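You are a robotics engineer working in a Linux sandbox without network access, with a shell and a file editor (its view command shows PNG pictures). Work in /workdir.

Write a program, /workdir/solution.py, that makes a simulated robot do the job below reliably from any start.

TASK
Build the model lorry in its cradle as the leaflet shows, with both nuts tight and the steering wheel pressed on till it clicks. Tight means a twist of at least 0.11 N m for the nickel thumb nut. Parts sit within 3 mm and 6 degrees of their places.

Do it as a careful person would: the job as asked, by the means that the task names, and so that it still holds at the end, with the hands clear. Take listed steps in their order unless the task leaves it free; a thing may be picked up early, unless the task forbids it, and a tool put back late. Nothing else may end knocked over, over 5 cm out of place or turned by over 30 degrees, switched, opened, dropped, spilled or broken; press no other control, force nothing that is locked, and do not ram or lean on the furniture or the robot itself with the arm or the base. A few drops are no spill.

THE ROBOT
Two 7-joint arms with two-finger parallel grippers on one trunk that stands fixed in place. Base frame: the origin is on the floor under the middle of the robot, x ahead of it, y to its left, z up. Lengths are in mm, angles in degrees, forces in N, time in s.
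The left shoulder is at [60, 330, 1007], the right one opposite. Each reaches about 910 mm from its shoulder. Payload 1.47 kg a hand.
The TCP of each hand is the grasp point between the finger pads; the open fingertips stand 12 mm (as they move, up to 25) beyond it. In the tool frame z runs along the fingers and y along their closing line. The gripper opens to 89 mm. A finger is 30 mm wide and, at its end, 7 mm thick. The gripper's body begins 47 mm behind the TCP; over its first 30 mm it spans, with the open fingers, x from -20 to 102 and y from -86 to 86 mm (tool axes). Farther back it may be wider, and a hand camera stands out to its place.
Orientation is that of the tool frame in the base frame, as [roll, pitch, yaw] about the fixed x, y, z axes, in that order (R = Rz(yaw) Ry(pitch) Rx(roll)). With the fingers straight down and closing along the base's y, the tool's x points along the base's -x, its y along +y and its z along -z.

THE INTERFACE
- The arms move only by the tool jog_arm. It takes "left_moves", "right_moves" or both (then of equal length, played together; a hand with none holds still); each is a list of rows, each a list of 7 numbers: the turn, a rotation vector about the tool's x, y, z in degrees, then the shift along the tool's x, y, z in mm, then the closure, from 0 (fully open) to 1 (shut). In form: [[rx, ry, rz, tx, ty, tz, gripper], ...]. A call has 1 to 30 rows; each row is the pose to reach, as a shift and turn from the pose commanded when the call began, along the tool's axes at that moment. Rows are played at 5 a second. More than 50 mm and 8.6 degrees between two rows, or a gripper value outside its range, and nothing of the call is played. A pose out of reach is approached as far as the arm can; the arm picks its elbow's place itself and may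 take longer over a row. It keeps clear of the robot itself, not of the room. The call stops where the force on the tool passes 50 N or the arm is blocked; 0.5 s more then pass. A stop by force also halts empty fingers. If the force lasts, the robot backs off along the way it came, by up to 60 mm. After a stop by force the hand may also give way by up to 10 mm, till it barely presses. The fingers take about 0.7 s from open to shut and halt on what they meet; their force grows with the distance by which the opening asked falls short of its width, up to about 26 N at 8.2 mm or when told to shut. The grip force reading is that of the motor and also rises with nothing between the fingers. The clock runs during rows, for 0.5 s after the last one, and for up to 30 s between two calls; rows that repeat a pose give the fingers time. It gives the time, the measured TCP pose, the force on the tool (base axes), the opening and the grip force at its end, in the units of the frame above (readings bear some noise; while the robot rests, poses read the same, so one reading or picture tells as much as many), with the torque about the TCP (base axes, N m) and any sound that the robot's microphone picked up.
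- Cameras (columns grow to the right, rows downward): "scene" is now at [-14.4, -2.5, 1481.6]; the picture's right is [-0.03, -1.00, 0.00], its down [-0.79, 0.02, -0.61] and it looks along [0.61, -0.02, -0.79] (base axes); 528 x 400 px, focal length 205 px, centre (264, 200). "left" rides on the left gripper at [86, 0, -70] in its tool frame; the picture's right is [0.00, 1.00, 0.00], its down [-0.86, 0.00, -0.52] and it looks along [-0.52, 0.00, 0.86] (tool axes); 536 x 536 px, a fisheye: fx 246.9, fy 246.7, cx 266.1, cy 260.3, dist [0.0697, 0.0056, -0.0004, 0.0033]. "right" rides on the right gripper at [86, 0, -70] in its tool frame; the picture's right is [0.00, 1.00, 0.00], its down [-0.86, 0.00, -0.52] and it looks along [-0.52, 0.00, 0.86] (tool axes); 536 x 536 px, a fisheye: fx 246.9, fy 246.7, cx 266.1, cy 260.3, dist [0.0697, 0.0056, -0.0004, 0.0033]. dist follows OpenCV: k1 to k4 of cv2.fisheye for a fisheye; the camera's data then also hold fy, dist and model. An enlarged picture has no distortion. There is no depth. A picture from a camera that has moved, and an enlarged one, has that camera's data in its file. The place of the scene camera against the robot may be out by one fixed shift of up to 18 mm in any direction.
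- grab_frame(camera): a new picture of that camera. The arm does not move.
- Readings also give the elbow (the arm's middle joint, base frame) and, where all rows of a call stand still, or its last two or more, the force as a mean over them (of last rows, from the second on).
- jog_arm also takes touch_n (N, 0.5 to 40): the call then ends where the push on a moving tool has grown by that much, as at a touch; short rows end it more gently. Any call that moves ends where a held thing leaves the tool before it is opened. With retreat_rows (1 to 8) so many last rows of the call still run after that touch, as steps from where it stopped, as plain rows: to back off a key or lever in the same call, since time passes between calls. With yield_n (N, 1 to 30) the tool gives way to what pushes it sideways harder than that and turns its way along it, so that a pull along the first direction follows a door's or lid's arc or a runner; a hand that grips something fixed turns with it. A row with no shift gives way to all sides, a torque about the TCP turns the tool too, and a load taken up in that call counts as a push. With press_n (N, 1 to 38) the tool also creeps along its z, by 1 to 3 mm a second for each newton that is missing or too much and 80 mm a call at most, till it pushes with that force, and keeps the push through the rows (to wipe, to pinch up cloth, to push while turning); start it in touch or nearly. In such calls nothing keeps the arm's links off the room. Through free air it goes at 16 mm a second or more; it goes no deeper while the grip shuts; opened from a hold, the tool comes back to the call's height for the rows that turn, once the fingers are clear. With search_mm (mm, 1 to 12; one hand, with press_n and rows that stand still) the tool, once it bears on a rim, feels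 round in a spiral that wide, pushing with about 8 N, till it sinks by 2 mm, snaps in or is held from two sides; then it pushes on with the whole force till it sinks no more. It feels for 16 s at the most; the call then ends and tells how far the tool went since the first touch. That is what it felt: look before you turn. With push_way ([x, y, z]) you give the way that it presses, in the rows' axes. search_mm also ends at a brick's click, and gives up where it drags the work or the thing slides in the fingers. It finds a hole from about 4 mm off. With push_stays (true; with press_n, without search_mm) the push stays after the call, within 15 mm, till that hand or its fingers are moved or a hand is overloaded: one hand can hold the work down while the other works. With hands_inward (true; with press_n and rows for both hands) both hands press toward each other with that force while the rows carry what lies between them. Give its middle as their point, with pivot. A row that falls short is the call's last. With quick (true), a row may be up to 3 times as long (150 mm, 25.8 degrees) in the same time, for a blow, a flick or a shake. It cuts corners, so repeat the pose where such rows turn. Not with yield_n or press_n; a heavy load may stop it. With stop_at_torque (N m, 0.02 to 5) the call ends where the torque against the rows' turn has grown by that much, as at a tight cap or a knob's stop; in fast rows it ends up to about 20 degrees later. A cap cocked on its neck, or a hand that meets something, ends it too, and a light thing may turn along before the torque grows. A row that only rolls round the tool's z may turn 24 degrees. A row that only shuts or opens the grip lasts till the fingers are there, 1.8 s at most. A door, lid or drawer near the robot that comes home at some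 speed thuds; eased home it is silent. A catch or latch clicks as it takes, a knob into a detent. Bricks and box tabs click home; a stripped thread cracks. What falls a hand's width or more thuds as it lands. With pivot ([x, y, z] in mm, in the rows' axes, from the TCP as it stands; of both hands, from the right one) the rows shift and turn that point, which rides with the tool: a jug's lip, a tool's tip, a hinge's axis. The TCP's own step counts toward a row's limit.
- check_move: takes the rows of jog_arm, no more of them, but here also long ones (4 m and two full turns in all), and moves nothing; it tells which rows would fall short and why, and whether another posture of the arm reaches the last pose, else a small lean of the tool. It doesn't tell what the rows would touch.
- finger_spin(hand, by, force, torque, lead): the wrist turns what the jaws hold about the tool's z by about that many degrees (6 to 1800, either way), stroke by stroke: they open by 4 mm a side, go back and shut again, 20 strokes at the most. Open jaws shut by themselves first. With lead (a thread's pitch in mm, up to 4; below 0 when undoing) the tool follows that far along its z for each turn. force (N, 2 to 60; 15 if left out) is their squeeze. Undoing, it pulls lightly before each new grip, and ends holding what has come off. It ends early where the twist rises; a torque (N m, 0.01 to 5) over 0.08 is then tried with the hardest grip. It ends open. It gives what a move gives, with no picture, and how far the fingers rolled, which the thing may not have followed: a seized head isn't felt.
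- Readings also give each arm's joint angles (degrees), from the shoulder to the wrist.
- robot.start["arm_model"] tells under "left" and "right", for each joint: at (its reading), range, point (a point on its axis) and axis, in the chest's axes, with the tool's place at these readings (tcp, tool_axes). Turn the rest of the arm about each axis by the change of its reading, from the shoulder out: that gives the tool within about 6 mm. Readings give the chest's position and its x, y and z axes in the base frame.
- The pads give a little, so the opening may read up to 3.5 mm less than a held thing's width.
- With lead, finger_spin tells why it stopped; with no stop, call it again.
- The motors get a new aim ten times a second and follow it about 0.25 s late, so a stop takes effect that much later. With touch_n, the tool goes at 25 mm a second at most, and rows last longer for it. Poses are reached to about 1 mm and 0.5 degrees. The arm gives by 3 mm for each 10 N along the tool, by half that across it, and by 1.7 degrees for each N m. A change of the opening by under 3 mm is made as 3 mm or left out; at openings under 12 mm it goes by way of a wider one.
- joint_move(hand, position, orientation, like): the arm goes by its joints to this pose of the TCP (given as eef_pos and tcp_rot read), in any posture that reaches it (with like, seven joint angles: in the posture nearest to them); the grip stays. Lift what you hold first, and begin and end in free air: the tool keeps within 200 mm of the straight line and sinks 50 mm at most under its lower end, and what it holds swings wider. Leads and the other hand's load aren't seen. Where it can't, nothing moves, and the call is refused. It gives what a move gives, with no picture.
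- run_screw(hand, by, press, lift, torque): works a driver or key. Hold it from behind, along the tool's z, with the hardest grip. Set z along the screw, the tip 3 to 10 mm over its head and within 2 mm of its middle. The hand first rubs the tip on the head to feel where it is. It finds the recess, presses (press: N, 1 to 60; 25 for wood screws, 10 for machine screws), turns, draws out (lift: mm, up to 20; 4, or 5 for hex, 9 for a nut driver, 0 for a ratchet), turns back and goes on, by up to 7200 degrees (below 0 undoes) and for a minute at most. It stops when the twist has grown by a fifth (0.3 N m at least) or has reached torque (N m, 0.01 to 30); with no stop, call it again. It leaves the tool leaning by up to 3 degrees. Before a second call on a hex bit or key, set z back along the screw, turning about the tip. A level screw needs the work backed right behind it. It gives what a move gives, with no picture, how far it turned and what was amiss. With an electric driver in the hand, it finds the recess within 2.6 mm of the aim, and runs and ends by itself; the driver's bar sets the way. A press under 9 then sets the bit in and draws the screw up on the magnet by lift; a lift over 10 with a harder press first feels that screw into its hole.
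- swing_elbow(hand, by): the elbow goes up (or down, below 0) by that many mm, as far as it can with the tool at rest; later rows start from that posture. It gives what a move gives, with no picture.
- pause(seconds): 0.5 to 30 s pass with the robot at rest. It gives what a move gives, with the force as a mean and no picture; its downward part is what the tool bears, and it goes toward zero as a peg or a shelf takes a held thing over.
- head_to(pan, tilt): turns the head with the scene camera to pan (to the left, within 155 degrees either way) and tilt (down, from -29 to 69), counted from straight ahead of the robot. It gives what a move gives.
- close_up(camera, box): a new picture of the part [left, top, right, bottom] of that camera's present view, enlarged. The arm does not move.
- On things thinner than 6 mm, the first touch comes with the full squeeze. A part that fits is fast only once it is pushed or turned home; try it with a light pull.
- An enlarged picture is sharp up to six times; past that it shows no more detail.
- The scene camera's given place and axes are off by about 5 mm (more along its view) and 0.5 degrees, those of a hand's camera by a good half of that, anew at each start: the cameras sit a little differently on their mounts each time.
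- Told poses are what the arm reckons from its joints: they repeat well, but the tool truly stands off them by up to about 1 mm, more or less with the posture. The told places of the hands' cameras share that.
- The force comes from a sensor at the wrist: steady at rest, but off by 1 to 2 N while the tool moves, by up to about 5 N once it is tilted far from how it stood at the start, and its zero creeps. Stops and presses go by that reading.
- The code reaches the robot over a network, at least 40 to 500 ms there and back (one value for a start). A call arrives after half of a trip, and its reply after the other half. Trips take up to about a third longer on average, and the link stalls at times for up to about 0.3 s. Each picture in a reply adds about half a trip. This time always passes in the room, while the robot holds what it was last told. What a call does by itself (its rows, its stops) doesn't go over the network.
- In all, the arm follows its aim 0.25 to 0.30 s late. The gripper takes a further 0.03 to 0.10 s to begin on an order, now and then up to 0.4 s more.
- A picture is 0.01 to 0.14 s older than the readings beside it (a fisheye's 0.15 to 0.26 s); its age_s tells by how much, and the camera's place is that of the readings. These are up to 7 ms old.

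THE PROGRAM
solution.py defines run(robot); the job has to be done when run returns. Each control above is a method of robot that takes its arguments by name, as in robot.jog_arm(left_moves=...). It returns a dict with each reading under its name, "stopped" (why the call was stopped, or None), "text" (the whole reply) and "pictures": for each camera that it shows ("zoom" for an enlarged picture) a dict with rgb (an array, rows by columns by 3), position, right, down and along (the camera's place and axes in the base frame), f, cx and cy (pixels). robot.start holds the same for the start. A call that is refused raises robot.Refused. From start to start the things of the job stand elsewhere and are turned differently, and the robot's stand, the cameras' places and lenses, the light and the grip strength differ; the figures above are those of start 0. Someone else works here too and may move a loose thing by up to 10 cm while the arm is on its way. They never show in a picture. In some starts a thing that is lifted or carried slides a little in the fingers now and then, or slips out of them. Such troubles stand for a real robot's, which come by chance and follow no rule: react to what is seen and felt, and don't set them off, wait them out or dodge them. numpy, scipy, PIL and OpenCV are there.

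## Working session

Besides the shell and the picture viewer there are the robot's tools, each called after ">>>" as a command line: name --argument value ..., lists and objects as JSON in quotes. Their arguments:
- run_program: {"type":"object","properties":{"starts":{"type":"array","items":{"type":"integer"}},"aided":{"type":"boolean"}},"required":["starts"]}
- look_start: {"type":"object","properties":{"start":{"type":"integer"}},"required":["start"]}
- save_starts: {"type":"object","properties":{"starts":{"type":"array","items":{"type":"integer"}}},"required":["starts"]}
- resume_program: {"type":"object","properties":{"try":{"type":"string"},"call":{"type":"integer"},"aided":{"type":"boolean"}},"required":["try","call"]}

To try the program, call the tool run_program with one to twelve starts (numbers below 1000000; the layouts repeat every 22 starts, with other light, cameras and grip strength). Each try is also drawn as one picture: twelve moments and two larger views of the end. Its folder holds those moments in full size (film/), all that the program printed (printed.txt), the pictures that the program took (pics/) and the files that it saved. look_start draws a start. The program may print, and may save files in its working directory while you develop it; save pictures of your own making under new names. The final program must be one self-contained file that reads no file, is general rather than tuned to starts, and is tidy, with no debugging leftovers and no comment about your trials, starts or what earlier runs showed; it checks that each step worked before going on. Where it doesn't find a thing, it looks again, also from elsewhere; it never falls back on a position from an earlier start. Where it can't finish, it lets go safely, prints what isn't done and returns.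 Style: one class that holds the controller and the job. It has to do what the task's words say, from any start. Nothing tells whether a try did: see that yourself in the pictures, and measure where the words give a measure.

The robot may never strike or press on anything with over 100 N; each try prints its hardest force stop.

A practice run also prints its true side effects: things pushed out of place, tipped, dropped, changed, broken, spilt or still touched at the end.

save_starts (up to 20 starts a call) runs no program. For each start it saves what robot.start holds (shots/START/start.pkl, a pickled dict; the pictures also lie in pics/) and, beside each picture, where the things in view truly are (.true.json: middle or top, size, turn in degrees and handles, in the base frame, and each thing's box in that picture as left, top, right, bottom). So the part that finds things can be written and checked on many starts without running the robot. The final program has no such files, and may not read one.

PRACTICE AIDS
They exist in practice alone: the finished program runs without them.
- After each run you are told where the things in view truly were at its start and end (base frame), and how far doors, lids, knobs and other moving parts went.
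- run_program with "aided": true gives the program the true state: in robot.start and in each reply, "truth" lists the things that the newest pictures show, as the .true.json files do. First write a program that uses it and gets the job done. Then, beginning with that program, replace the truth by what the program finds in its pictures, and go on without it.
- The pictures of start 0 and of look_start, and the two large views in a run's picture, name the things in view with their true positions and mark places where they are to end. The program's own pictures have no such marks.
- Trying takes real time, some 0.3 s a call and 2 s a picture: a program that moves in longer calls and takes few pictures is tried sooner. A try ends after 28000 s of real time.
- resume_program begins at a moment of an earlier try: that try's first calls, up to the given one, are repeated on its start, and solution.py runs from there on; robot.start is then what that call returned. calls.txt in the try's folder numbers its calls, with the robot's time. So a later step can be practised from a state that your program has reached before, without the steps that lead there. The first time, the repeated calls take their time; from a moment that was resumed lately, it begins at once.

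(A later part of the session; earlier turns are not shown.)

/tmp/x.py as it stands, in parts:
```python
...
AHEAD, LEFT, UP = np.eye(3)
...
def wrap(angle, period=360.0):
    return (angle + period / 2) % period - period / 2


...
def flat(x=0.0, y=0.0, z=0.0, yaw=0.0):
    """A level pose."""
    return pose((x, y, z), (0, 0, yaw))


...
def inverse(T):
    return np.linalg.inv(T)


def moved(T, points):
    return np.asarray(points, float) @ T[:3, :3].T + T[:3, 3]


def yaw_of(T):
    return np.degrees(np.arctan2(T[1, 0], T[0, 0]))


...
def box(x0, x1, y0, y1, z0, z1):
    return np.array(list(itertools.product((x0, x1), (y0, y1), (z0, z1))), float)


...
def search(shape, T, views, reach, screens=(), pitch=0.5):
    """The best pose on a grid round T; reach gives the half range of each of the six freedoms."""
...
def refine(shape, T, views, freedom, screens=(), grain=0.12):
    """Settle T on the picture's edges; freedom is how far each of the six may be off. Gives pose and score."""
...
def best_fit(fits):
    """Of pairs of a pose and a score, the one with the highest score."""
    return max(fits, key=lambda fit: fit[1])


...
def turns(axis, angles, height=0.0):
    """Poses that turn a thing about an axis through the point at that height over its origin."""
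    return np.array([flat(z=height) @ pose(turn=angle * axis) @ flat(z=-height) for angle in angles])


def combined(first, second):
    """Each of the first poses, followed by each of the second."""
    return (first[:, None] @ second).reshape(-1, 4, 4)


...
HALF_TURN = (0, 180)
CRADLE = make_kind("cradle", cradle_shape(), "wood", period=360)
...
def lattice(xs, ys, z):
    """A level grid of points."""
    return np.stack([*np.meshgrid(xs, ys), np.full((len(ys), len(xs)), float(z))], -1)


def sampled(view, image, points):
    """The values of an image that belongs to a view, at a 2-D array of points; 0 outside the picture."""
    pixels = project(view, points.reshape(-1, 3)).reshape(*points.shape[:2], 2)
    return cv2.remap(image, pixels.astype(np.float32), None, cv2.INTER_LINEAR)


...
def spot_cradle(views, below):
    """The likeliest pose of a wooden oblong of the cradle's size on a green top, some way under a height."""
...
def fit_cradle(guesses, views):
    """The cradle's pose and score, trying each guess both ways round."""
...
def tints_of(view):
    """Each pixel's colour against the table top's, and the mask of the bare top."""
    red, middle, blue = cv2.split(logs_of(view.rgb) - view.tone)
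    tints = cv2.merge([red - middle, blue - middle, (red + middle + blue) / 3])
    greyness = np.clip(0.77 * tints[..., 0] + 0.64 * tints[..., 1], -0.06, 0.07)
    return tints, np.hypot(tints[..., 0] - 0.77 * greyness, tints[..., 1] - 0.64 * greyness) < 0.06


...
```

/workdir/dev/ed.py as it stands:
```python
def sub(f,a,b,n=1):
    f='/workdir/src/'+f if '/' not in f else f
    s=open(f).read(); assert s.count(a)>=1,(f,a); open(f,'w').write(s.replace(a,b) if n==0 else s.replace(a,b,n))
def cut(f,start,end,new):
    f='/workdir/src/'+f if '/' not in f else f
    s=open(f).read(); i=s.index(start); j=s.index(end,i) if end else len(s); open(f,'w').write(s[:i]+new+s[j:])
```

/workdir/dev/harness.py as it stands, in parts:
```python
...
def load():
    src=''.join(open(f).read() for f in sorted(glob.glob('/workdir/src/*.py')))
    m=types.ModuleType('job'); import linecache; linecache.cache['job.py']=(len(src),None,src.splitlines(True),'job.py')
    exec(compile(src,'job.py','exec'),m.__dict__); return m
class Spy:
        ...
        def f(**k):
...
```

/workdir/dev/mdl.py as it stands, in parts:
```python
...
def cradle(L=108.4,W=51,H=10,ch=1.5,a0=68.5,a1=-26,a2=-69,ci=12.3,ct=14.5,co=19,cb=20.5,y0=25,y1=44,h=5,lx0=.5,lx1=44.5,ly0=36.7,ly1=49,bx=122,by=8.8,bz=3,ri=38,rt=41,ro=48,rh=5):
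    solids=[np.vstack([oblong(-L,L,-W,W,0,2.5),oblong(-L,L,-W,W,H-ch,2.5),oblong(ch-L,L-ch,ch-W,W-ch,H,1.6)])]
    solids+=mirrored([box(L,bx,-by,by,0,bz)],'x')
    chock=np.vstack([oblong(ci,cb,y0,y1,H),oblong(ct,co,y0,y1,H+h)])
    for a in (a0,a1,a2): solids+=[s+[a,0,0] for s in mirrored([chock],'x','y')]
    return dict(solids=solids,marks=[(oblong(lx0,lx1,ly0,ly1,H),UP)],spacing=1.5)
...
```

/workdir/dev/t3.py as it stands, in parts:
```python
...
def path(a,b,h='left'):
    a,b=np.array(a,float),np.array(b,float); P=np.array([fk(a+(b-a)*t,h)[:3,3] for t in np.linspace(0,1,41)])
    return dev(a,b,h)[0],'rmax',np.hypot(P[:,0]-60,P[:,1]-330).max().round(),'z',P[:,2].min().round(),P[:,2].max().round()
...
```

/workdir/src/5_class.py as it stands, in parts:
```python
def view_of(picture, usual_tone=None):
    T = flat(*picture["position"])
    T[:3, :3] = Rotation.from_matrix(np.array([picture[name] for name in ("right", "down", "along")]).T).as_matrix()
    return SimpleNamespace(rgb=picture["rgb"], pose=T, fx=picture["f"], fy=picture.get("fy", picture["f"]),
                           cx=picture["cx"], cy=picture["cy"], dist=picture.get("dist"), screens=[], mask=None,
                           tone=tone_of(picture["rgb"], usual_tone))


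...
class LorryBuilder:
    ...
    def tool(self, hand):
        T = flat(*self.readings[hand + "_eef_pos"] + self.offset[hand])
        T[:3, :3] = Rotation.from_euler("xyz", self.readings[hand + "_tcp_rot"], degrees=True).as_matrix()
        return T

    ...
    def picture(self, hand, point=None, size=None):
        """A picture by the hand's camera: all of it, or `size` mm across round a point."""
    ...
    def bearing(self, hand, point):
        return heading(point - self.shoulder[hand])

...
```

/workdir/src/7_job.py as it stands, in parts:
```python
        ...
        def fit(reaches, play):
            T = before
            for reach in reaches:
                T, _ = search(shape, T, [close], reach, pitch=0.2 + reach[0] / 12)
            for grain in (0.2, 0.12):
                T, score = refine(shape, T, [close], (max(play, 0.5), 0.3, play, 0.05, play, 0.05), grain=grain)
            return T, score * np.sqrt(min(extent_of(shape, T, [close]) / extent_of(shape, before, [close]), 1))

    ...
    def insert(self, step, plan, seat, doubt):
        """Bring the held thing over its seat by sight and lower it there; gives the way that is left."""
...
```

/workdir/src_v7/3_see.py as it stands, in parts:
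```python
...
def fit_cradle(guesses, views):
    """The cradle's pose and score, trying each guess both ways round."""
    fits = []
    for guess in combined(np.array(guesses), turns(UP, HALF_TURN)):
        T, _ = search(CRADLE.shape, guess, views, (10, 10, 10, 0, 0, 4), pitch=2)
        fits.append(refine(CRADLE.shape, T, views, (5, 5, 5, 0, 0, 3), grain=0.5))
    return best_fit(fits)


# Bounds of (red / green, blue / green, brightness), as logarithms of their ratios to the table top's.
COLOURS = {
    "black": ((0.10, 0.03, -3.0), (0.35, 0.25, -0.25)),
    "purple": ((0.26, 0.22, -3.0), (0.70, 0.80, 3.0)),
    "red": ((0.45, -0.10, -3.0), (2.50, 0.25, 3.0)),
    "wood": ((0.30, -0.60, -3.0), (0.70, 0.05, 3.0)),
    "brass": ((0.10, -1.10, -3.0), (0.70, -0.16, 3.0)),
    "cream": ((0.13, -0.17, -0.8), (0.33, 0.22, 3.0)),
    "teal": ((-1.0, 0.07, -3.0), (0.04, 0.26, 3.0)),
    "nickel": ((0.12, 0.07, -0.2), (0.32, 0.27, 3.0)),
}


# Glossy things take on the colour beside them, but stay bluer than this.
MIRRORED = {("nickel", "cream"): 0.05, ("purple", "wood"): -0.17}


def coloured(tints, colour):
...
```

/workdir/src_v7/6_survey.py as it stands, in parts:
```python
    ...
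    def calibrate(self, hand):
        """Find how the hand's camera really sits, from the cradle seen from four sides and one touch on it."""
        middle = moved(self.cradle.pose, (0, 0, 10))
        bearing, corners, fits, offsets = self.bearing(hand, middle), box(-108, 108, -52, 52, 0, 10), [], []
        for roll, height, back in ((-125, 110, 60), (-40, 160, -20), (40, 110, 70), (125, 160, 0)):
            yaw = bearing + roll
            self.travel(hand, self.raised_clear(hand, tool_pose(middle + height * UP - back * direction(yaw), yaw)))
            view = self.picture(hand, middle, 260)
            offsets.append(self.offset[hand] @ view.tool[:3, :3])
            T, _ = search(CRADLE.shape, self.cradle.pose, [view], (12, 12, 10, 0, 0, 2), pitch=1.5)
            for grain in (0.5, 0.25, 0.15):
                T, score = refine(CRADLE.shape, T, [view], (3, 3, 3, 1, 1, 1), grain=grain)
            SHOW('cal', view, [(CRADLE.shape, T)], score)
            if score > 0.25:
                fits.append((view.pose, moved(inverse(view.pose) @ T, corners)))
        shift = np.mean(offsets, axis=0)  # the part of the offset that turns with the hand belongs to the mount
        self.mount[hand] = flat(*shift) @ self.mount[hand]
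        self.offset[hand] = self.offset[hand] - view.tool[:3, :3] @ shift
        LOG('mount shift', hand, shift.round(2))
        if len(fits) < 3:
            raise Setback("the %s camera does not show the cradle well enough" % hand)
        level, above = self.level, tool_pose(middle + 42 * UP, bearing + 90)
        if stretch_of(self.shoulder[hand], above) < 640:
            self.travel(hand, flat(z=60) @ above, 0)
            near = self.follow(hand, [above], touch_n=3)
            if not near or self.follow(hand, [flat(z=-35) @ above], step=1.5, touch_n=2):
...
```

View /tmp/s7055.png

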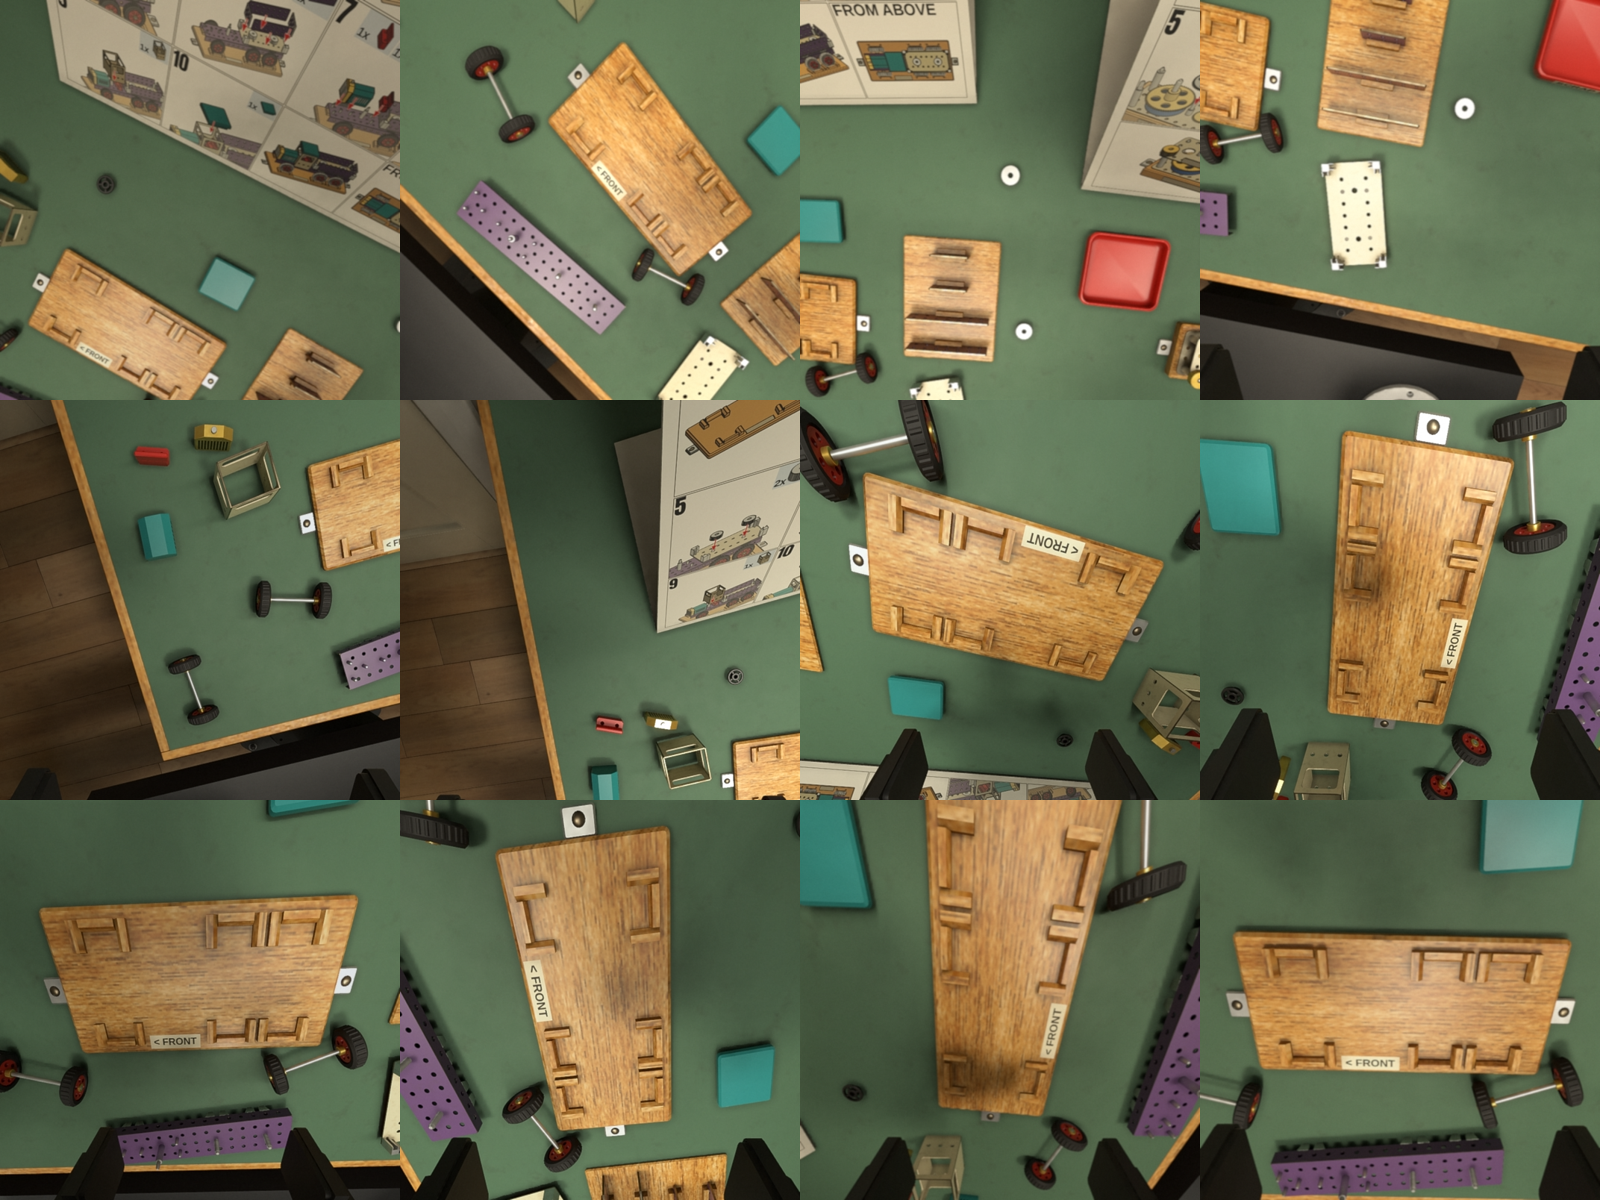

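```bash
cd /workdir; grep -n "def picture" -B2 -A32 src/5_class.py; grep -n "def make_view\|def view_of" -A22 src/*.py; grep -n "^def search\|^def refine\|^def best_fit\|^def visible_edges\|^def edge_\|^def make_shape\|^def screen_of" src/*.py; cat runs/081_start7055/pics/015_zoom.json; cat runs/081_start7055/pics/000_left.json; sed -n 60,100p dev/harness.py
```

```text
144-        self.play(hand, [self.tool(hand)] * 2, opening)
145-
146:    def picture(self, hand, point=None, size=None):
147-        """A picture by the hand's camera: all of it, or `size` mm across round a point."""
148-        if point is None:
149-            picture = self.call("grab_frame", camera=hand)["pictures"][hand]
150-        else:
151-            lens = SimpleNamespace(**{**vars(self.lens[hand]), "pose": self.tool(hand) @ CAMERA_MOUNT})
152-            half = np.arctan2(size / 2, np.linalg.norm(point - lens.pose[:3, 3])) * lens.fx
153-            middle = np.clip(project(lens, [point])[0], half + 45, np.array(lens.rgb.shape[1::-1]) - half - 45)
154-            corners = [int(round(value)) for value in (*(middle - half), *(middle + half))]
155-            picture = self.call("close_up", camera=hand, box=corners)["pictures"]["zoom"]
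156-        view = view_of(picture, self.lens[hand].tone)
157-        self.lens[hand].tone = view.tone
158-        view.tool = view.pose @ inverse(self.mount[hand])
159-        self.offset[hand] = view.tool[:3, 3] - self.readings[hand + "_eef_pos"]
160-        view.pose = view.pose @ self.mount_error[hand]
161-        view.screens = [(hand_screen(self.width(hand)), view.tool)]
162-        return view
163-
164-    # ------------------------------------------------------------ moving about
165-
166-    @property
167-    def level(self):
168-        return self.cradle.pose[2, 3]
169-
170-    def bearing(self, hand, point):
171-        return heading(point - self.shoulder[hand])
172-
173-    def things_but(self, *without):
174-        return [thing for thing in self.things if not any(thing is other for other in without)]
175-
176-    def cloud(self, *without):
177-        """Points on all known things but these."""
178-        return np.vstack([moved(thing.pose, thing.kind.shape.cloud) for thing in self.things_but(*without)])
src/5_class.py:3:def view_of(picture, usual_tone=None):
src/5_class.py-4-    T = flat(*picture["position"])
src/5_class.py-5-    T[:3, :3] = Rotation.from_matrix(np.array([picture[name] for name in ("right", "down", "along")]).T).as_matrix()
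src/5_class.py-6-    return SimpleNamespace(rgb=picture["rgb"], pose=T, fx=picture["f"], fy=picture.get("fy", picture["f"]),
src/5_class.py-7-                           cx=picture["cx"], cy=picture["cy"], dist=picture.get("dist"), screens=[], mask=None,
src/5_class.py-8-                           tone=tone_of(picture["rgb"], usual_tone))
src/5_class.py-9-
src/5_class.py-10-
src/5_class.py-11-# ---------------------------------------------------------------- the controller and the job
src/5_class.py-12-
src/5_class.py-13-SURE, SEEN = 0.58, 0.47  # the least scores of a close fit: to need no further look, and to count at all
src/5_class.py-14-CERTAIN, LIKELY = 0.5, 0.34  # the same for a thing that may lie any way up
src/5_class.py-15-SLIDES = ((0.03, [(0, 0, 7, 0, 0, 0)], 0.25),  # how much better a slide must fit, how far it is sought, and its play
src/5_class.py-16-          (0.12, [(9, 0, 9, 0, 14, 0), (3, 0, 3, 0, 6, 0)], 2))
src/5_class.py-17-FIRM_TWIST, TEST_TWIST = 0.24, 0.15  # N m: the most that a nut is turned with, and what it must then resist
src/5_class.py-18-
src/5_class.py-19-
src/5_class.py-20-class Setback(Exception):
src/5_class.py-21-    """Something did not go as it should; the text says what."""
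src/5_class.py-22-
src/5_class.py-23-
src/5_class.py-24-TROUBLES = (Setback, ValueError, IndexError, cv2.error)  # the last three come of pictures that nothing can be fitted to
src/5_class.py-25-
src/1_geo.py:155:def screen_of(solids):
src/1_geo.py:168:def make_shape(solids, marks=(), holes=(), spacing=1.0):
src/1_geo.py:248:def visible_edges(shape, T, view, screens=(), most=900):
src/1_geo.py:282:def edge_strength(view, edges, offsets):
src/1_geo.py:308:def edge_rows(shape, T, views, screens, offsets, most=900):
src/1_geo.py:322:def search(shape, T, views, reach, screens=(), pitch=0.5):
src/1_geo.py:357:def refine(shape, T, views, freedom, screens=(), grain=0.12):
src/1_geo.py:376:def best_fit(fits):
{"position": [581.1, -13.1, 1183.4], "right": [0.5197, -0.8544, -0.0028], "down": [-0.8212, -0.5006, 0.274], "along": [-0.2354, -0.1401, -0.9617], "f": 503.8, "cx": 262.5, "cy": 448.4, "age_s": 0.198}{"position": [349.7, 157.9, 1137.2], "right": [-0.001, 1.0, 0.0014], "down": [0.8562, 0.0002, 0.5167], "along": [0.5167, 0.0017, -0.8562], "f": 246.9, "cx": 266.1, "cy": 260.3, "fy": 246.7, "dist": [0.0697, 0.0056, -0.0004, 0.0033], "model": "fisheye", "age_s": 0.18}        def persistent_id(s,o): return ids.get(id(o))
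    P(open(f,'wb')).dump(obj)
def restore(J,f):
    d=named(J)
    class U(pickle.Unpickler):
        def persistent_load(s,k): return d[k]
    return U(open(f,'rb')).load()
def upgrade(J,b):
    for k,v in dict(weak_finds=[],failed_holds=[],searches=0,likely_poses=[],vain_searches=0).items(): vars(b).setdefault(k,v)
    vars(b).setdefault('mount',{h:J.CAMERA_MOUNT for h in J.HANDS})
    for v in b.lens.values():
        if 'tone' not in vars(v): v.tone=J.tone_of(v.rgb); v.mask=None
    for t in b.things: vars(t).setdefault('untouched',True)
    if 'arm' not in vars(b): b.arm=pickle.load(open(sorted(glob.glob('/workdir/shots/*/start.pkl'))[0],'rb'))['arm_model']
def inject(J,b,spy,p,seed):
    """dev: open the jaws at a random moment of a carry, on the move"""
    rng=np.random.default_rng(seed); call=b.call; st={}
    def wrapped(name,**k):
        if b.held is None: st.clear()
        elif name=='jog_arm' and len(k)==1:
            (key,rows),=k.items(); hand=key[:-6]
            if 'left' not in st: st['left']=int(rng.choice([rng.integers(0,3),rng.integers(3,24)],p=[.25,.75])) if rng.random()<p(b.held) else 10**6
            n=st['left']; st['left']-=len(rows)
            if n<len(rows):
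                w=b.width(hand); rows=[list(r) for r in rows[:min(n+2,29)]]; rows+=[list(rows[-1])]
                for r in rows[n:]: r[6]=max(1-max(w+9,14)/89,0)
                call(name,**{key:rows}); r=call(name,**{key:[[0]*6+[k[key][0][6]]]*2}); th=b.held; st['left']=10**6
                spy.log('INJECT',th.kind.name,'height',J.moved(b.tool(hand)@J.inverse(th.grip),th.kind.shape.corners)[:,2].min().round()-740,'w',b.width(hand))
                if b.width(hand)<w-1 or b.width(hand)<0.5: return {**r,'stopped':'the held thing left the tool'}
                return {**r,'stopped':None} if len(rows)>=len(k[key]) else {**r,'stopped':'injected stop'}
        return call(name,**k)
    b.call=wrapped
def main(robot,run=None,call=0,then=None,drop=0):
    import traceback
    J=load(); spy=Spy(robot); hooks(J,spy); extra=None
    if run:
        st,extra=restore(J,min(glob.glob('/workdir/runs/%s*/state_%03d.pkl'%(run,call)),key=len))
        b=J.LorryBuilder.__new__(J.LorryBuilder); vars(b).update(st); b.robot=spy; spy.n=call
        upgrade(J,b)
    else: b=J.LorryBuilder(spy)
    def CHECK(loc={}):
```

```bash
cd /workdir; grep -n "^def " src/1_geo.py; awk '/^def visible_edges/,0' src/1_geo.py
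```

```text
17:def wrap(angle, period=360.0):
21:def pose(position=(0, 0, 0), turn=(0, 0, 0)):
29:def flat(x=0.0, y=0.0, z=0.0, yaw=0.0):
34:def heading(vector):
38:def radius_of(vector):
43:def direction(yaw):
48:def inverse(T):
52:def moved(T, points):
56:def yaw_of(T):
60:def tilt_of(axis):
65:def turn_of(T):
69:def nudged(T, step):
76:def project(view, points):
88:def shows(view, point, margin=0):
94:def rays_of(view, pixels):
101:def on_level(view, pixels, z):
107:def seen_from(view, frame):
115:def box(x0, x1, y0, y1, z0, z1):
119:def circle(x, y, z, radius, sides=24):
124:def oblong(x0, x1, y0, y1, z, corner=0.0):
133:def turned(x, y, *rings):
138:def axes(points, order):
143:def mirrored(solids, *names):
150:def planes_of(solid):
155:def screen_of(solids):
160:def skin_of(solid, faces, spacing=3.5):
168:def make_shape(solids, marks=(), holes=(), spacing=1.0):
210:def merged(members):
223:def cast(eye, rays, screens):
240:def hidden(points, eye, screens):
248:def visible_edges(shape, T, view, screens=(), most=900):
273:def extent_of(shape, T, views):
282:def edge_strength(view, edges, offsets):
308:def edge_rows(shape, T, views, screens, offsets, most=900):
318:def saturated(contrast):
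322:def search(shape, T, views, reach, screens=(), pitch=0.5):
341:def peaks_of(contrast, offsets):
349:def nearest_peaks(places, worth, expected, width):
357:def refine(shape, T, views, freedom, screens=(), grain=0.12):
376:def best_fit(fits):
381:def apparent_gap(shape, one, other, view):
def visible_edges(shape, T, view, screens=(), most=900):
    """The edge samples of a shape that a view shows: points, pixels, normals (pixels per mm), weights."""
    eye = view.pose[:3, 3]
    towards = moved(inverse(T), eye) - shape.points
    front_a, front_b = (shape.side_a * towards).sum(1) > 0, (shape.side_b * towards).sum(1) > 0
    weight = np.where(front_a != front_b, 1.0, front_a * shape.crease) * shape.span
    index = np.flatnonzero(weight > 0)
    points = moved(T, shape.points[index])
    pixels = project(view, points)
    inside = ((pixels > 3) & (pixels < np.array(view.rgb.shape[1::-1]) - 4)).all(1)
    index, points, pixels = index[inside], points[inside], pixels[inside]
    keep = np.flatnonzero(~hidden(points, eye, [(shape, T), *screens, *view.screens]))
    keep = keep[np.linspace(0, len(keep) - 1, min(len(keep), most)).astype(int)]
    index, points, pixels = index[keep], points[keep], pixels[keep]
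    across = np.cross(shape.along[index] @ T[:3, :3].T, points - eye)
    length = np.linalg.norm(across, axis=1) + 1e-9
    across /= length[:, None]
    tangent = project(view, points + 0.01 * shape.along[index] @ T[:3, :3].T) - pixels
    tangent /= np.linalg.norm(tangent, axis=1, keepdims=True) + 1e-12
    normal = tangent[:, ::-1] * [1, -1]
    normal *= ((project(view, points + 0.01 * across) - pixels) * normal).sum(1, keepdims=True) * 100
    weight = weight[index] * length / np.linalg.norm(points - eye, axis=1)
    return SimpleNamespace(points=points, pixels=pixels, across=across, normal=normal, weight=weight, index=index)


def extent_of(shape, T, views):
    """How many mm of a shape's edges the views show; edges that fall together in a picture count once."""
    extent = 1e-9
    for edges in (visible_edges(shape, T, view, most=9000) for view in views):
        near = 0.45 * np.linalg.norm(edges.normal, axis=1)
        extent += (edges.weight / cKDTree(edges.pixels).query_ball_point(edges.pixels, near, return_length=True)).sum()
    return extent


def edge_strength(view, edges, offsets):
    """Colour contrast (0 to 1) across each edge sample at the given offsets in mm."""
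    if not len(edges.points):
        return np.zeros((0, len(offsets)), np.float32)
    pitch = (offsets[1] - offsets[0]) * np.median(np.linalg.norm(edges.normal, axis=1))
    blur = max(0.8, 0.7 * pitch)
    image = cv2.GaussianBlur(view.rgb.astype(np.float32), (0, 0), blur)
    unit = edges.normal / (np.linalg.norm(edges.normal, axis=1, keepdims=True) + 1e-9)
    spots = edges.pixels[:, None] + offsets[:, None] * edges.normal[:, None]

    def sample(shift):
        maps = [(spots + (shift * unit + side * unit[:, ::-1] * [1, -1])[:, None]).astype(np.float32)
                for side in (-2 * blur, 0, 2 * blur)]
        return sum(cv2.remap(image, m, None, cv2.INTER_LINEAR, borderMode=cv2.BORDER_REPLICATE) for m in maps) / 3

    ahead, behind = sample(blur), sample(-blur)
    step, level = ahead - behind, (ahead + behind) / 2 + 12
    brightness = level.mean(2, keepdims=True)
    shade = step.mean(2, keepdims=True) / brightness
    tint = (step - shade * level) / brightness
    contrast = shade[..., 0] ** 2 + 3 * (tint ** 2).sum(2)
    if view.mask is None:
        return np.sqrt(contrast)
    return np.sqrt(contrast) * cv2.remap(view.mask, spots.astype(np.float32), None, cv2.INTER_LINEAR)


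def edge_rows(shape, T, views, screens, offsets, most=900):
    """Contrast profiles of all visible samples, their weights and how they move with the pose."""
    found = [visible_edges(shape, T, view, screens, most) for view in views]
    contrast = np.vstack([edge_strength(view, edges, offsets) for view, edges in zip(views, found)])
    across = np.vstack([edges.across for edges in found])
    lever = np.vstack([edges.points for edges in found]) - T[:3, 3]
    slopes = np.hstack([across, np.radians(np.cross(lever, across))])
    return contrast, np.concatenate([edges.weight for edges in found]), slopes, found


def saturated(contrast):
    return contrast ** 2 / (contrast ** 2 + 0.1 ** 2)


def search(shape, T, views, reach, screens=(), pitch=0.5):
    """The best pose on a grid round T; reach gives the half range of each of the six freedoms."""
    radius = np.linalg.norm(shape.corners - shape.corners.mean(0), axis=1).max()
    unit = np.repeat([1.0, np.radians(radius)], 3)
    counts = np.round(np.asarray(reach) * unit / pitch).astype(int)
    grid = np.array(list(itertools.product(*(range(-n, n + 1) for n in counts)))) * pitch / unit
    half = int(np.linalg.norm(counts[:3]) + counts[3:].sum()) + 3
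    contrast, weight, slopes, _ = edge_rows(shape, T, views, screens, np.arange(-half, half + 1) * pitch, 400)
    if len(weight) < 8:
        return T, 0.0
    gain = saturated(contrast)
    gain = (gain - 0.7 * cv2.blur(gain, (7, 1))) * weight[:, None] / weight.sum()
    rows = (np.arange(len(weight)) * gain.shape[1])[:, None]
    scores = np.concatenate([
        gain.ravel()[rows + np.clip(np.rint(slopes @ part.T / pitch).astype(int) + half, 0, 2 * half)].sum(0)
        for part in np.array_split(grid, len(grid) // 2000 + 1)])
    return nudged(T, grid[scores.argmax()]), scores.max()


def peaks_of(contrast, offsets):
    """Sub-sample places of the profiles' maxima and their worth (0 where there is no maximum)."""
    left, middle, right = contrast[:, :-2], contrast[:, 1:-1], contrast[:, 2:]
    top = (middle > left) & (middle >= right)
    shift = np.where(top, (left - right) / np.minimum(2 * (left - 2 * middle + right), -1e-9), 0)
    return offsets[1:-1] + shift * (offsets[1] - offsets[0]), top * saturated(middle)


def nearest_peaks(places, worth, expected, width):
    """For each profile, the place and merit of its best maximum within about `width` of the expected place."""
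    merit = worth * np.exp(-0.5 * ((places - expected[:, None]) / width) ** 2)
    best = merit.argmax(1)
    rows = np.arange(len(best))
    return places[rows, best], merit[rows, best]


def refine(shape, T, views, freedom, screens=(), grain=0.12):
    """Settle T on the picture's edges; freedom is how far each of the six may be off. Gives pose and score."""
    stiffness, offsets = 1 / (np.asarray(freedom, float) + 1e-6) ** 2, np.arange(-16, 17) * grain
    total, score = np.zeros(6), 0.0
    for widths in ((6, 5, 4, 3), (3, 2.5, 2, 2, 2)):
        contrast, weight, slopes, _ = edge_rows(shape, T, views, screens, offsets)
        if len(weight) < 8:
            return T, 0.0
        places, worth = peaks_of(contrast, offsets)
        step = np.zeros(6)
        for width in np.repeat(widths, 2):
            target, merit = nearest_peaks(places, worth, slopes @ step, width * grain)
            trust = weight * merit / (6 * grain) ** 2
            pull = slopes.T @ (trust * target) - stiffness * total
            step = np.linalg.solve(slopes.T * trust @ slopes + np.diag(stiffness), pull)
        T, total, score = nudged(T, step), total + step, np.average(merit, weights=weight)
    return T, score


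def best_fit(fits):
    """Of pairs of a pose and a score, the one with the highest score."""
    return max(fits, key=lambda fit: fit[1])


def apparent_gap(shape, one, other, view):
    """How far apart, in mm, the edges of a shape appear in a view at two poses."""
    edges = visible_edges(shape, one, view)
    shifts = ((moved(other @ inverse(one), edges.points) - edges.points) * edges.across).sum(1)
    return np.sqrt((edges.weight * shifts ** 2).sum() / (edges.weight.sum() + 1e-9))
```

```bash
cd /workdir; cat > /tmp/cr.py <<'E'
import sys,json,glob,os
sys.path.insert(0,'/workdir/dev')
import harness,numpy as np
from PIL import Image
J=harness.load(); J.LOG=lambda *a:None
def pic(f):
    p=json.load(open(f[:-4]+'.json')); p['rgb']=np.array(Image.open(f).convert('RGB')); return p
def survey_views(run):
    fs=sorted(glob.glob(run+'/pics/*.png'))
    first=[f for f in fs if os.path.basename(f) in('000_left.png','000_right.png')]
    num=lambda f:int(os.path.basename(f).split('_')[0])
    fs=sorted(fs,key=num)
    fish={num(f) for f in fs if not f.endswith('zoom.png') and num(f)>0}
    zooms=[f for f in fs if f.endswith('zoom.png')]
    enl=[f for f in zooms if num(f)-1 in fish][:6]
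    cal=[f for f in zooms if num(f)>num(enl[-1])][:8]
    lens=[J.view_of(pic(f)) for f in first]
    return lens,[J.view_of(pic(f),lens[0].tone) for f in enl],[J.view_of(pic(f),lens[0].tone) for f in cal]
if __name__=='__main__':
    lens,enl,cal=survey_views(sys.argv[1])
    def show(guesses,views):
        out=[]
        for g in J.combined(np.array(guesses),J.turns(J.UP,J.HALF_TURN)):
            T,_=J.search(J.CRADLE.shape,g,views,(10,10,10,0,0,4),pitch=2)
            T,s=J.refine(J.CRADLE.shape,T,views,(5,5,5,0,0,3),grain=0.5)
            print('  guess',g[:3,3].round(1),round(J.yaw_of(g),1),'->',T[:3,3].round(1),round(J.yaw_of(T),1),round(s,3)); out.append((T,s))
        return J.best_fit(out)[0]
    print('first'); T=show([J.spot_cradle(lens,1040)],lens)
    print('enlarged'); T=show([T,J.spot_cradle(enl,T[2,3]+300)],enl)
    print('cal')
    for v in cal:
        r=[]
        for g in T@J.turns(J.UP,J.HALF_TURN):
            U,_=J.search(J.CRADLE.shape,g,[v],(12,12,10,0,0,2),pitch=1.5)
            for grain in (0.5,0.25,0.15): U,s=J.refine(J.CRADLE.shape,U,[v],(3,3,3,1,1,1),grain=grain)
            r.append((round(J.yaw_of(U),1),round(s,3)))
        print('  ',r)
E
time python3 /tmp/cr.py runs/081_start7055; head -50 runs/081_start7055/calls.txt | cut -c1-120 | head -20; grep -n "self.lens" src/5_class.py
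```

```text
first
  guess [430.   0. 745.] 90.0 -> [432.    1.7 741.2] 89.7 0.438
  guess [430.   0. 745.] -90.0 -> [432.7  -1.9 736.1] -90.3 0.409
enlarged
  guess [432.    1.7 741.2] 89.7 -> [431.8  -4.4 739.8] 90.8 0.443
  guess [432.    1.7 741.2] -90.3 -> [433.8  -6.  744.4] -90.3 0.471
  guess [435.   -5.  731.2] 90.0 -> [432.3  -3.2 736.7] 90.3 0.44
  guess [435.   -5.  731.2] -90.0 -> [432.6  -3.6 737.3] -89.8 0.434
cal
   [(np.float64(-90.3), np.float64(0.492)), (np.float64(89.7), np.float64(0.602))]
   [(np.float64(-90.3), np.float64(0.541)), (np.float64(89.7), np.float64(0.647))]
   [(np.float64(-90.3), np.float64(0.477)), (np.float64(89.7), np.float64(0.586))]
   [(np.float64(-90.3), np.float64(0.551)), (np.float64(89.7), np.float64(0.632))]
   [(np.float64(-90.4), np.float64(0.463)), (np.float64(89.6), np.float64(0.5))]
   [(np.float64(-90.6), np.float64(0.382)), (np.float64(89.7), np.float64(0.45))]
   [(np.float64(-90.4), np.float64(0.442)), (np.float64(89.6), np.float64(0.472))]
   [(np.float64(-90.1), np.float64(0.397)), (np.float64(89.7), np.float64(0.469))]
1 3.3 s jog_arm
2 4.3 s jog_arm
3 10.9 s jog_arm
4 11.8 s jog_arm
5 13.0 s jog_arm
6 14.0 s jog_arm
7 20.6 s jog_arm
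8 22.4 s jog_arm
9 23.4 s jog_arm
10 27.9 s jog_arm
11 27.9 s grab_frame
12 28.1 s close_up
13 29.1 s jog_arm
14 31.9 s jog_arm
15 31.9 s grab_frame
16 32.1 s close_up
17 33.2 s jog_arm
18 36.0 s jog_arm
19 36.1 s grab_frame
20 36.2 s close_up
35:        self.lens = {hand: view_of(robot.start["pictures"][hand]) for hand in HANDS}
151:            lens = SimpleNamespace(**{**vars(self.lens[hand]), "pose": self.tool(hand) @ CAMERA_MOUNT})
156:        view = view_of(picture, self.lens[hand].tone)
157:        self.lens[hand].tone = view.tone
real	0m8.562s
user	0m11.518s
sys	0m0.587s
```

```bash
cd /workdir; nproc; ls -d runs/*/ | wc -l; cat > /tmp/cr2.py <<'E'
import sys,os
os.environ['OMP_NUM_THREADS']='1'; os.environ['OPENBLAS_NUM_THREADS']='1'
sys.path.insert(0,'/tmp')
from cr import *
import cv2; cv2.setNumThreads(1)
from multiprocessing import Pool
def one(run):
  try:
    lens,enl,cal=survey_views(run)
    T,_=J.fit_cradle([J.spot_cradle(enl,1040)],enl)
    if abs(J.wrap(J.yaw_of(T)-110))>90: T=T@J.flat(yaw=180)
    spots=J.lattice(np.arange(4,41,2),np.arange(39,48,2),10)
    edge,lab=[],[]
    for v in cal:
        r=[]
        for g in T@J.turns(J.UP,J.HALF_TURN):
            U,_=J.search(J.CRADLE.shape,g,[v],(12,12,10,0,0,2),pitch=1.5)
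            for grain in (0.5,0.25,0.15): U,s=J.refine(J.CRADLE.shape,U,[v],(3,3,3,1,1,1),grain=grain)
            r.append((U,s))
        edge.append(r[0][1]-r[1][1])
        U=r[1][0]
        t=J.tints_of(v)[0]; img=np.ascontiguousarray(t[...,1]-t[...,0])
        a,b=[J.sampled(v,img,J.moved(w,spots)).mean() for w in U@J.turns(J.UP,J.HALF_TURN)]
        lab.append(b-a)
    return '%s yaw %.0f edge %s label %s'%(os.path.basename(run),J.yaw_of(T),np.round(edge,2),np.round(lab,2))
  except Exception as e: return '%s ERR %r'%(run,e)
runs=[r for r in sorted(glob.glob('runs/*')) if os.path.exists(r+'/pics/000_left.png') and len(glob.glob(r+'/pics/*.png'))>40]
runs=[r for r in runs if int(os.path.basename(r)[:3])>=int(sys.argv[1])]
print(len(runs))
with Pool(int(sys.argv[2])) as p:
    for l in p.imap(one,runs): print(l,flush=True)
E
time timeout 400 python3 /tmp/cr2.py 78 $(nproc)
```

```text
2
238
34
078_start7000 yaw 90 edge [0.13 0.1  0.1  0.08 0.04 0.11 0.1  0.07] label [0.61 0.6  0.47 0.62 0.87 0.82 0.47 0.75]
078_start7001 yaw 90 edge [0.08 0.08 0.07 0.06 0.06 0.09 0.08 0.06] label [0.61 0.58 0.42 0.62 0.82 0.76 0.48 0.68]
078_start7002 yaw 90 edge [0.05 0.08 0.07 0.07 0.13 0.13 0.12 0.1 ] label [0.59 0.42 0.62 0.75 0.71 0.63 0.43 0.61]
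078_start7003 yaw 135 edge [0.11 0.13 0.15 0.11 0.11 0.16 0.12 0.09] label [0.82 0.74 0.55 0.48 0.76 0.58 0.46 0.79]
078_start7004 yaw 90 edge [0.09 0.09 0.07 0.06 0.11 0.13 0.1  0.13] label [0.65 0.61 0.44 0.55 0.63 0.39 0.61 0.72]
078_start7005 yaw 90 edge [0.13 0.08 0.09 0.07 0.1  0.13 0.14 0.08] label [0.6  0.61 0.43 0.62 0.81 0.77 0.45 0.65]
078_start7006 yaw 90 edge [0.09 0.07 0.1  0.08 0.07 0.14 0.13 0.08] label [0.59 0.55 0.44 0.62 0.85 0.73 0.52 0.65]
078_start7007 yaw 90 edge [0.12 0.09 0.09 0.08 0.06 0.07 0.1  0.06] label [0.6  0.6  0.43 0.61 0.88 0.82 0.76 0.85]
078_start7008 yaw 135 edge [0.11 0.12 0.1  0.07 0.11 0.13 0.15 0.1 ] label [0.64 0.61 0.42 0.57 0.72 0.69 0.51 0.37]
078_start7009 yaw 90 edge [0.11 0.09 0.1  0.09 0.11 0.14 0.14 0.1 ] label [0.7  0.67 0.43 0.62 0.8  0.75 0.44 0.66]
078_start7010 yaw 90 edge [0.14 0.11 0.13 0.12 0.07 0.11 0.1  0.07] label [0.58 0.59 0.44 0.63 0.83 0.78 0.49 0.7 ]
078_start7011 yaw 90 edge [0.08 0.12 0.1  0.13 0.11 0.11 0.1  0.07] label [0.74 0.51 0.74 0.8  0.78 0.71 0.46 0.61]
079_start7012 yaw 135 edge [0.06 0.09 0.09 0.07 0.11 0.08 0.11 0.08] label [0.76 0.69 0.51 0.41 0.62 0.57 0.44 0.68]
079_start7013 yaw 135 edge [0.01 0.14 0.13 0.12 0.1  0.06 0.11 0.07] label [-0.05  0.65  0.62  0.45  0.57  0.76  0.69  0.46]
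079_start7014 yaw 90 edge [0.11 0.05 0.03 0.1  0.08 0.1  0.1  0.07] label [0.5  0.82 0.   0.75 0.61 0.44 0.63 0.85]
079_start7015 yaw 135 edge [0.1  0.13 0.16 0.09 0.11 0.08 0.09 0.07] label [0.87 0.87 0.59 0.61 0.62 0.53 0.42 0.78]
079_start7016 yaw 90 edge [0.05 0.1  0.08 0.08 0.07 0.07 0.06 0.06] label [0.68 0.38 0.68 0.8  0.77 0.65 0.44 0.66]
079_start7017 yaw 135 edge [0.11 0.14 0.15 0.11 0.14 0.11 0.11 0.09] label [0.85 0.71 0.52 0.44 0.77 0.64 0.38 0.64]
079_start7018 yaw 135 edge [0.1  0.11 0.1  0.09 0.08 0.14 0.12 0.07] label [0.75 0.59 0.42 0.58 0.86 0.77 0.53 0.48]
079_start7019 yaw 135 edge [0.11 0.13 0.16 0.1  0.13 0.09 0.11 0.09] label [0.73 0.67 0.5  0.37 0.64 0.56 0.42 0.63]
079_start7020 yaw 89 edge [0.13 0.09 0.1  0.09 0.05 0.13 0.1  0.07] label [0.76 0.59 0.47 0.63 0.82 0.68 0.5  0.57]
079_start7021 yaw 90 edge [0.13 0.09 0.12 0.1  0.1  0.1  0.11 0.11] label [0.6  0.58 0.45 0.61 0.84 0.74 0.71 0.8 ]
081_start7022 yaw 90 edge [0.12 0.09 0.1  0.09 0.08 0.11 0.13 0.08] label [0.62 0.63 0.44 0.62 0.88 0.83 0.5  0.76]
081_start7025 yaw 135 edge [0.05 0.1  0.08 0.06 0.11 0.15 0.11 0.08] label [0.82 0.76 0.58 0.49 0.7  0.49 0.45 0.7 ]
081_start7028 yaw 90 edge [0.07 0.07 0.08 0.06 0.06 0.13 0.11 0.09] label [0.73 0.55 0.45 0.63 0.82 0.65 0.46 0.5 ]
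081_start7031 yaw 89 edge [0.11 0.08 0.1  0.08 0.11 0.12 0.15 0.11] label [0.62 0.6  0.44 0.61 0.8  0.73 0.54 0.7 ]
081_start7034 yaw 135 edge [0.12 0.13 0.16 0.11 0.14 0.1  0.12 0.09] label [0.87 0.72 0.53 0.48 0.62 0.57 0.45 0.69]
081_start7037 yaw 134 edge [0.08 0.1  0.1  0.04 0.13 0.09 0.1  0.07] label [0.86 0.85 0.53 0.5  0.62 0.63 0.45 0.81]
081_start7040 yaw 135 edge [0.11 0.11 0.11 0.1  0.13 0.13 0.16 0.12] label [0.68 0.6  0.41 0.56 0.84 0.72 0.55 0.41]
081_start7043 yaw 90 edge [0.06 0.06 0.07 0.05 0.1  0.1  0.12 0.1 ] label [0.59 0.64 0.42 0.74 0.87 0.76 0.55 0.8 ]
081_start7046 yaw 89 edge [0.07 0.12 0.07 0.1  0.12 0.13 0.12 0.08] label [0.58 0.38 0.57 0.69 0.68 0.62 0.43 0.58]
081_start7049 yaw 90 edge [0.12 0.09 0.1  0.08 0.05 0.09 0.1  0.05] label [0.63 0.59 0.45 0.61 0.74 0.72 0.5  0.65]
081_start7052 yaw 135 edge [0.11 0.11 0.09 0.07 0.11 0.14 0.15 0.11] label [0.66 0.58 0.43 0.59 0.78 0.69 0.5  0.38]
081_start7055 yaw 90 edge [0.11 0.1  0.11 0.08 0.04 0.08 0.03 0.07] label [0.72 0.65 0.42 0.55 0.61 0.38 0.64 0.73]
real	1m27.133s
user	2m44.928s
sys	0m2.367s
```

```bash
cd /workdir; cat > /tmp/e1.py <<'E'
import sys; sys.path.insert(0,'/workdir/dev')
from ed import *
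sub('src/3_see.py','''    return best_fit(fits)


# Bounds of''','''    return best_fit(fits)


def fit_cradle_closely(guess, view):
    """The cradle's pose and score in a close view, and how much paler than wood the place of its label is."""
    T, _ = search(CRADLE.shape, guess, [view], (12, 12, 10, 0, 0, 2), pitch=1.5)
    for grain in (0.5, 0.25, 0.15):
        T, score = refine(CRADLE.shape, T, [view], (3, 3, 3, 1, 1, 1), grain=grain)
    paleness, label = tints_of(view)[0] @ np.float32((-1, 1, 0)), lattice(range(4, 41, 2), range(39, 48, 2), 10)
    here, opposite = (sampled(view, paleness, moved(way, label)).mean() for way in T @ turns(UP, HALF_TURN))
    return T, score, here - opposite


def read_cradle(guess, views):
    """The guess turned so that the cradle's chocks and label agree with close views, and its fit in each of them."""
    ways = [(way, [fit_cradle_closely(way, view) for view in views]) for way in guess @ turns(UP, HALF_TURN)]
    return max(ways, key=lambda way: sum(score + label for _, score, label in way[1]))


# Bounds of''')
sub('src/6_survey.py','''        bearing, corners, fits, offsets = self.bearing(hand, middle), box(-108, 108, -52, 52, 0, 10), [], []
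''','''        bearing, corners, views, offsets = self.bearing(hand, middle), box(-108, 108, -52, 52, 0, 10), [], []
''')
cut('src/6_survey.py','''            view = self.picture(hand, middle, 260)
''','''        shift = np.mean(offsets''','''            views.append(self.picture(hand, middle, 260))
            offsets.append(self.offset[hand] @ views[-1].tool[:3, :3])
        self.cradle.pose, seen = read_cradle(self.cradle.pose, views)
        LOG('cradle read', yaw_of(self.cradle.pose), np.round([fit[1:] for fit in seen], 2).tolist())
        fits = [(view.pose, moved(inverse(view.pose) @ T, corners))
                for view, (T, score, _) in zip(views, seen) if score > 0.25]
''')
sub('src/6_survey.py','self.offset[hand] - view.tool[:3, :3] @ shift','self.offset[hand] - views[-1].tool[:3, :3] @ shift')
sub('src/6_survey.py','"""Find how the hand\'s camera really sits, from the cradle seen from four sides and one touch on it."""','"""Find which way the cradle faces and how the hand\'s camera really sits, from four looks and one touch."""')
E
cat dev/ed.py; python3 /tmp/e1.py; grep -n "def calibrate" -A42 src/6_survey.py; grep -n "def turns" -A8 src/*.py; grep -n "HALF_TURN =" src/*.py; grep -n "def run" -A40 src/7_job.py
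```

```text
def sub(f,a,b,n=1):
    f='/workdir/src/'+f if '/' not in f else f
    s=open(f).read(); assert s.count(a)>=1,(f,a); open(f,'w').write(s.replace(a,b) if n==0 else s.replace(a,b,n))
def cut(f,start,end,new):
    f='/workdir/src/'+f if '/' not in f else f
    s=open(f).read(); i=s.index(start); j=s.index(end,i) if end else len(s); open(f,'w').write(s[:i]+new+s[j:])
76:    def calibrate(self, hand):
77-        """Find which way the cradle faces and how the hand's camera really sits, from four looks and one touch."""
78-        middle = moved(self.cradle.pose, (0, 0, 10))
79-        bearing, corners, views, offsets = self.bearing(hand, middle), box(-108, 108, -52, 52, 0, 10), [], []
80-        for roll, height, back in ((-125, 110, 60), (-40, 160, -20), (40, 110, 70), (125, 160, 0)):
81-            yaw = bearing + roll
82-            self.travel(hand, self.raised_clear(hand, tool_pose(middle + height * UP - back * direction(yaw), yaw)))
83-            views.append(self.picture(hand, middle, 260))
84-            offsets.append(self.offset[hand] @ views[-1].tool[:3, :3])
85-        self.cradle.pose, seen = read_cradle(self.cradle.pose, views)
86-        LOG('cradle read', yaw_of(self.cradle.pose), np.round([fit[1:] for fit in seen], 2).tolist())
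87-        fits = [(view.pose, moved(inverse(view.pose) @ T, corners))
88-                for view, (T, score, _) in zip(views, seen) if score > 0.25]
89-        shift = np.mean(offsets, axis=0)  # the part of the offset that turns with the hand belongs to the mount
90-        self.mount[hand] = flat(*shift) @ self.mount[hand]
91-        self.offset[hand] = self.offset[hand] - views[-1].tool[:3, :3] @ shift
92-        LOG('mount shift', hand, shift.round(2))
93-        if len(fits) < 3:
94-            raise Setback("the %s camera does not show the cradle well enough" % hand)
95-        level, above = self.level, tool_pose(middle + 42 * UP, bearing + 90)
96-        if stretch_of(self.shoulder[hand], above) < 640:
97-            self.travel(hand, flat(z=60) @ above, 0)
98-            near = self.follow(hand, [above], touch_n=3)
99-            if not near or self.follow(hand, [flat(z=-35) @ above], step=1.5, touch_n=2):
100-                raise Setback("the cradle is not at the height where it was seen")
101-            level = self.tool(hand)[2, 3] - tip_of(0) - 10
102-            self.follow(hand, [flat(z=60) @ above], FULL_OPENING)
103-
104-        def misfit(x):
105-            error, cradle = pose(x[:3], x[3:6]), flat(x[6], x[7], level, x[8])
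106-            return np.r_[np.ravel([moved(camera @ error, seen) - moved(cradle, corners) for camera, seen in fits]),
107-                         x[:6] / (20, 20, 20, 3, 3, 3)]
108-
109-        guess = np.r_[np.zeros(6), middle[:2], yaw_of(self.cradle.pose)]
110-        x = least_squares(misfit, guess, loss="cauchy", f_scale=0.7).x
111-        LOG('cal', hand, x.round(2), level, 'rms', misfit(x)[:-6].reshape(-1, 3).std(0).round(2))
112-        self.mount_error[hand] = pose(x[:3], x[3:6])
113-        if hand == self.nearest_hand(middle):
114-            self.cradle.pose = flat(x[6], x[7], level, x[8])
115-
116-    def of_kind(self, *kinds):
117-        return [thing for thing in self.things if thing.kind in kinds]
118-
src/2_parts.py:119:def turns(axis, angles, height=0.0):
src/2_parts.py-120-    """Poses that turn a thing about an axis through the point at that height over its origin."""
src/2_parts.py-121-    return np.array([flat(z=height) @ pose(turn=angle * axis) @ flat(z=-height) for angle in angles])
src/2_parts.py-122-
src/2_parts.py-123-
src/2_parts.py-124-def combined(first, second):
src/2_parts.py-125-    """Each of the first poses, followed by each of the second."""
src/2_parts.py-126-    return (first[:, None] @ second).reshape(-1, 4, 4)
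src/2_parts.py-127-
src/2_parts.py:160:HALF_TURN = (0, 180)
719:    def run(self):
720-        try:
721-            self.build()
722-        except Setback as setback:
723-            print("Giving up: %s." % setback)
724-        self.withdraw()
725-        left = ["%d x %s" % (self.undone(step), step.kind.name) for step in LEAFLET if self.undone(step)]
726-        print("Not done: %s." % ", ".join(left) if left else "The lorry is built.")
727-        LOG('FINISHED', left)
728-
729-
730:def run(robot):
731-    LorryBuilder(robot).run()
```

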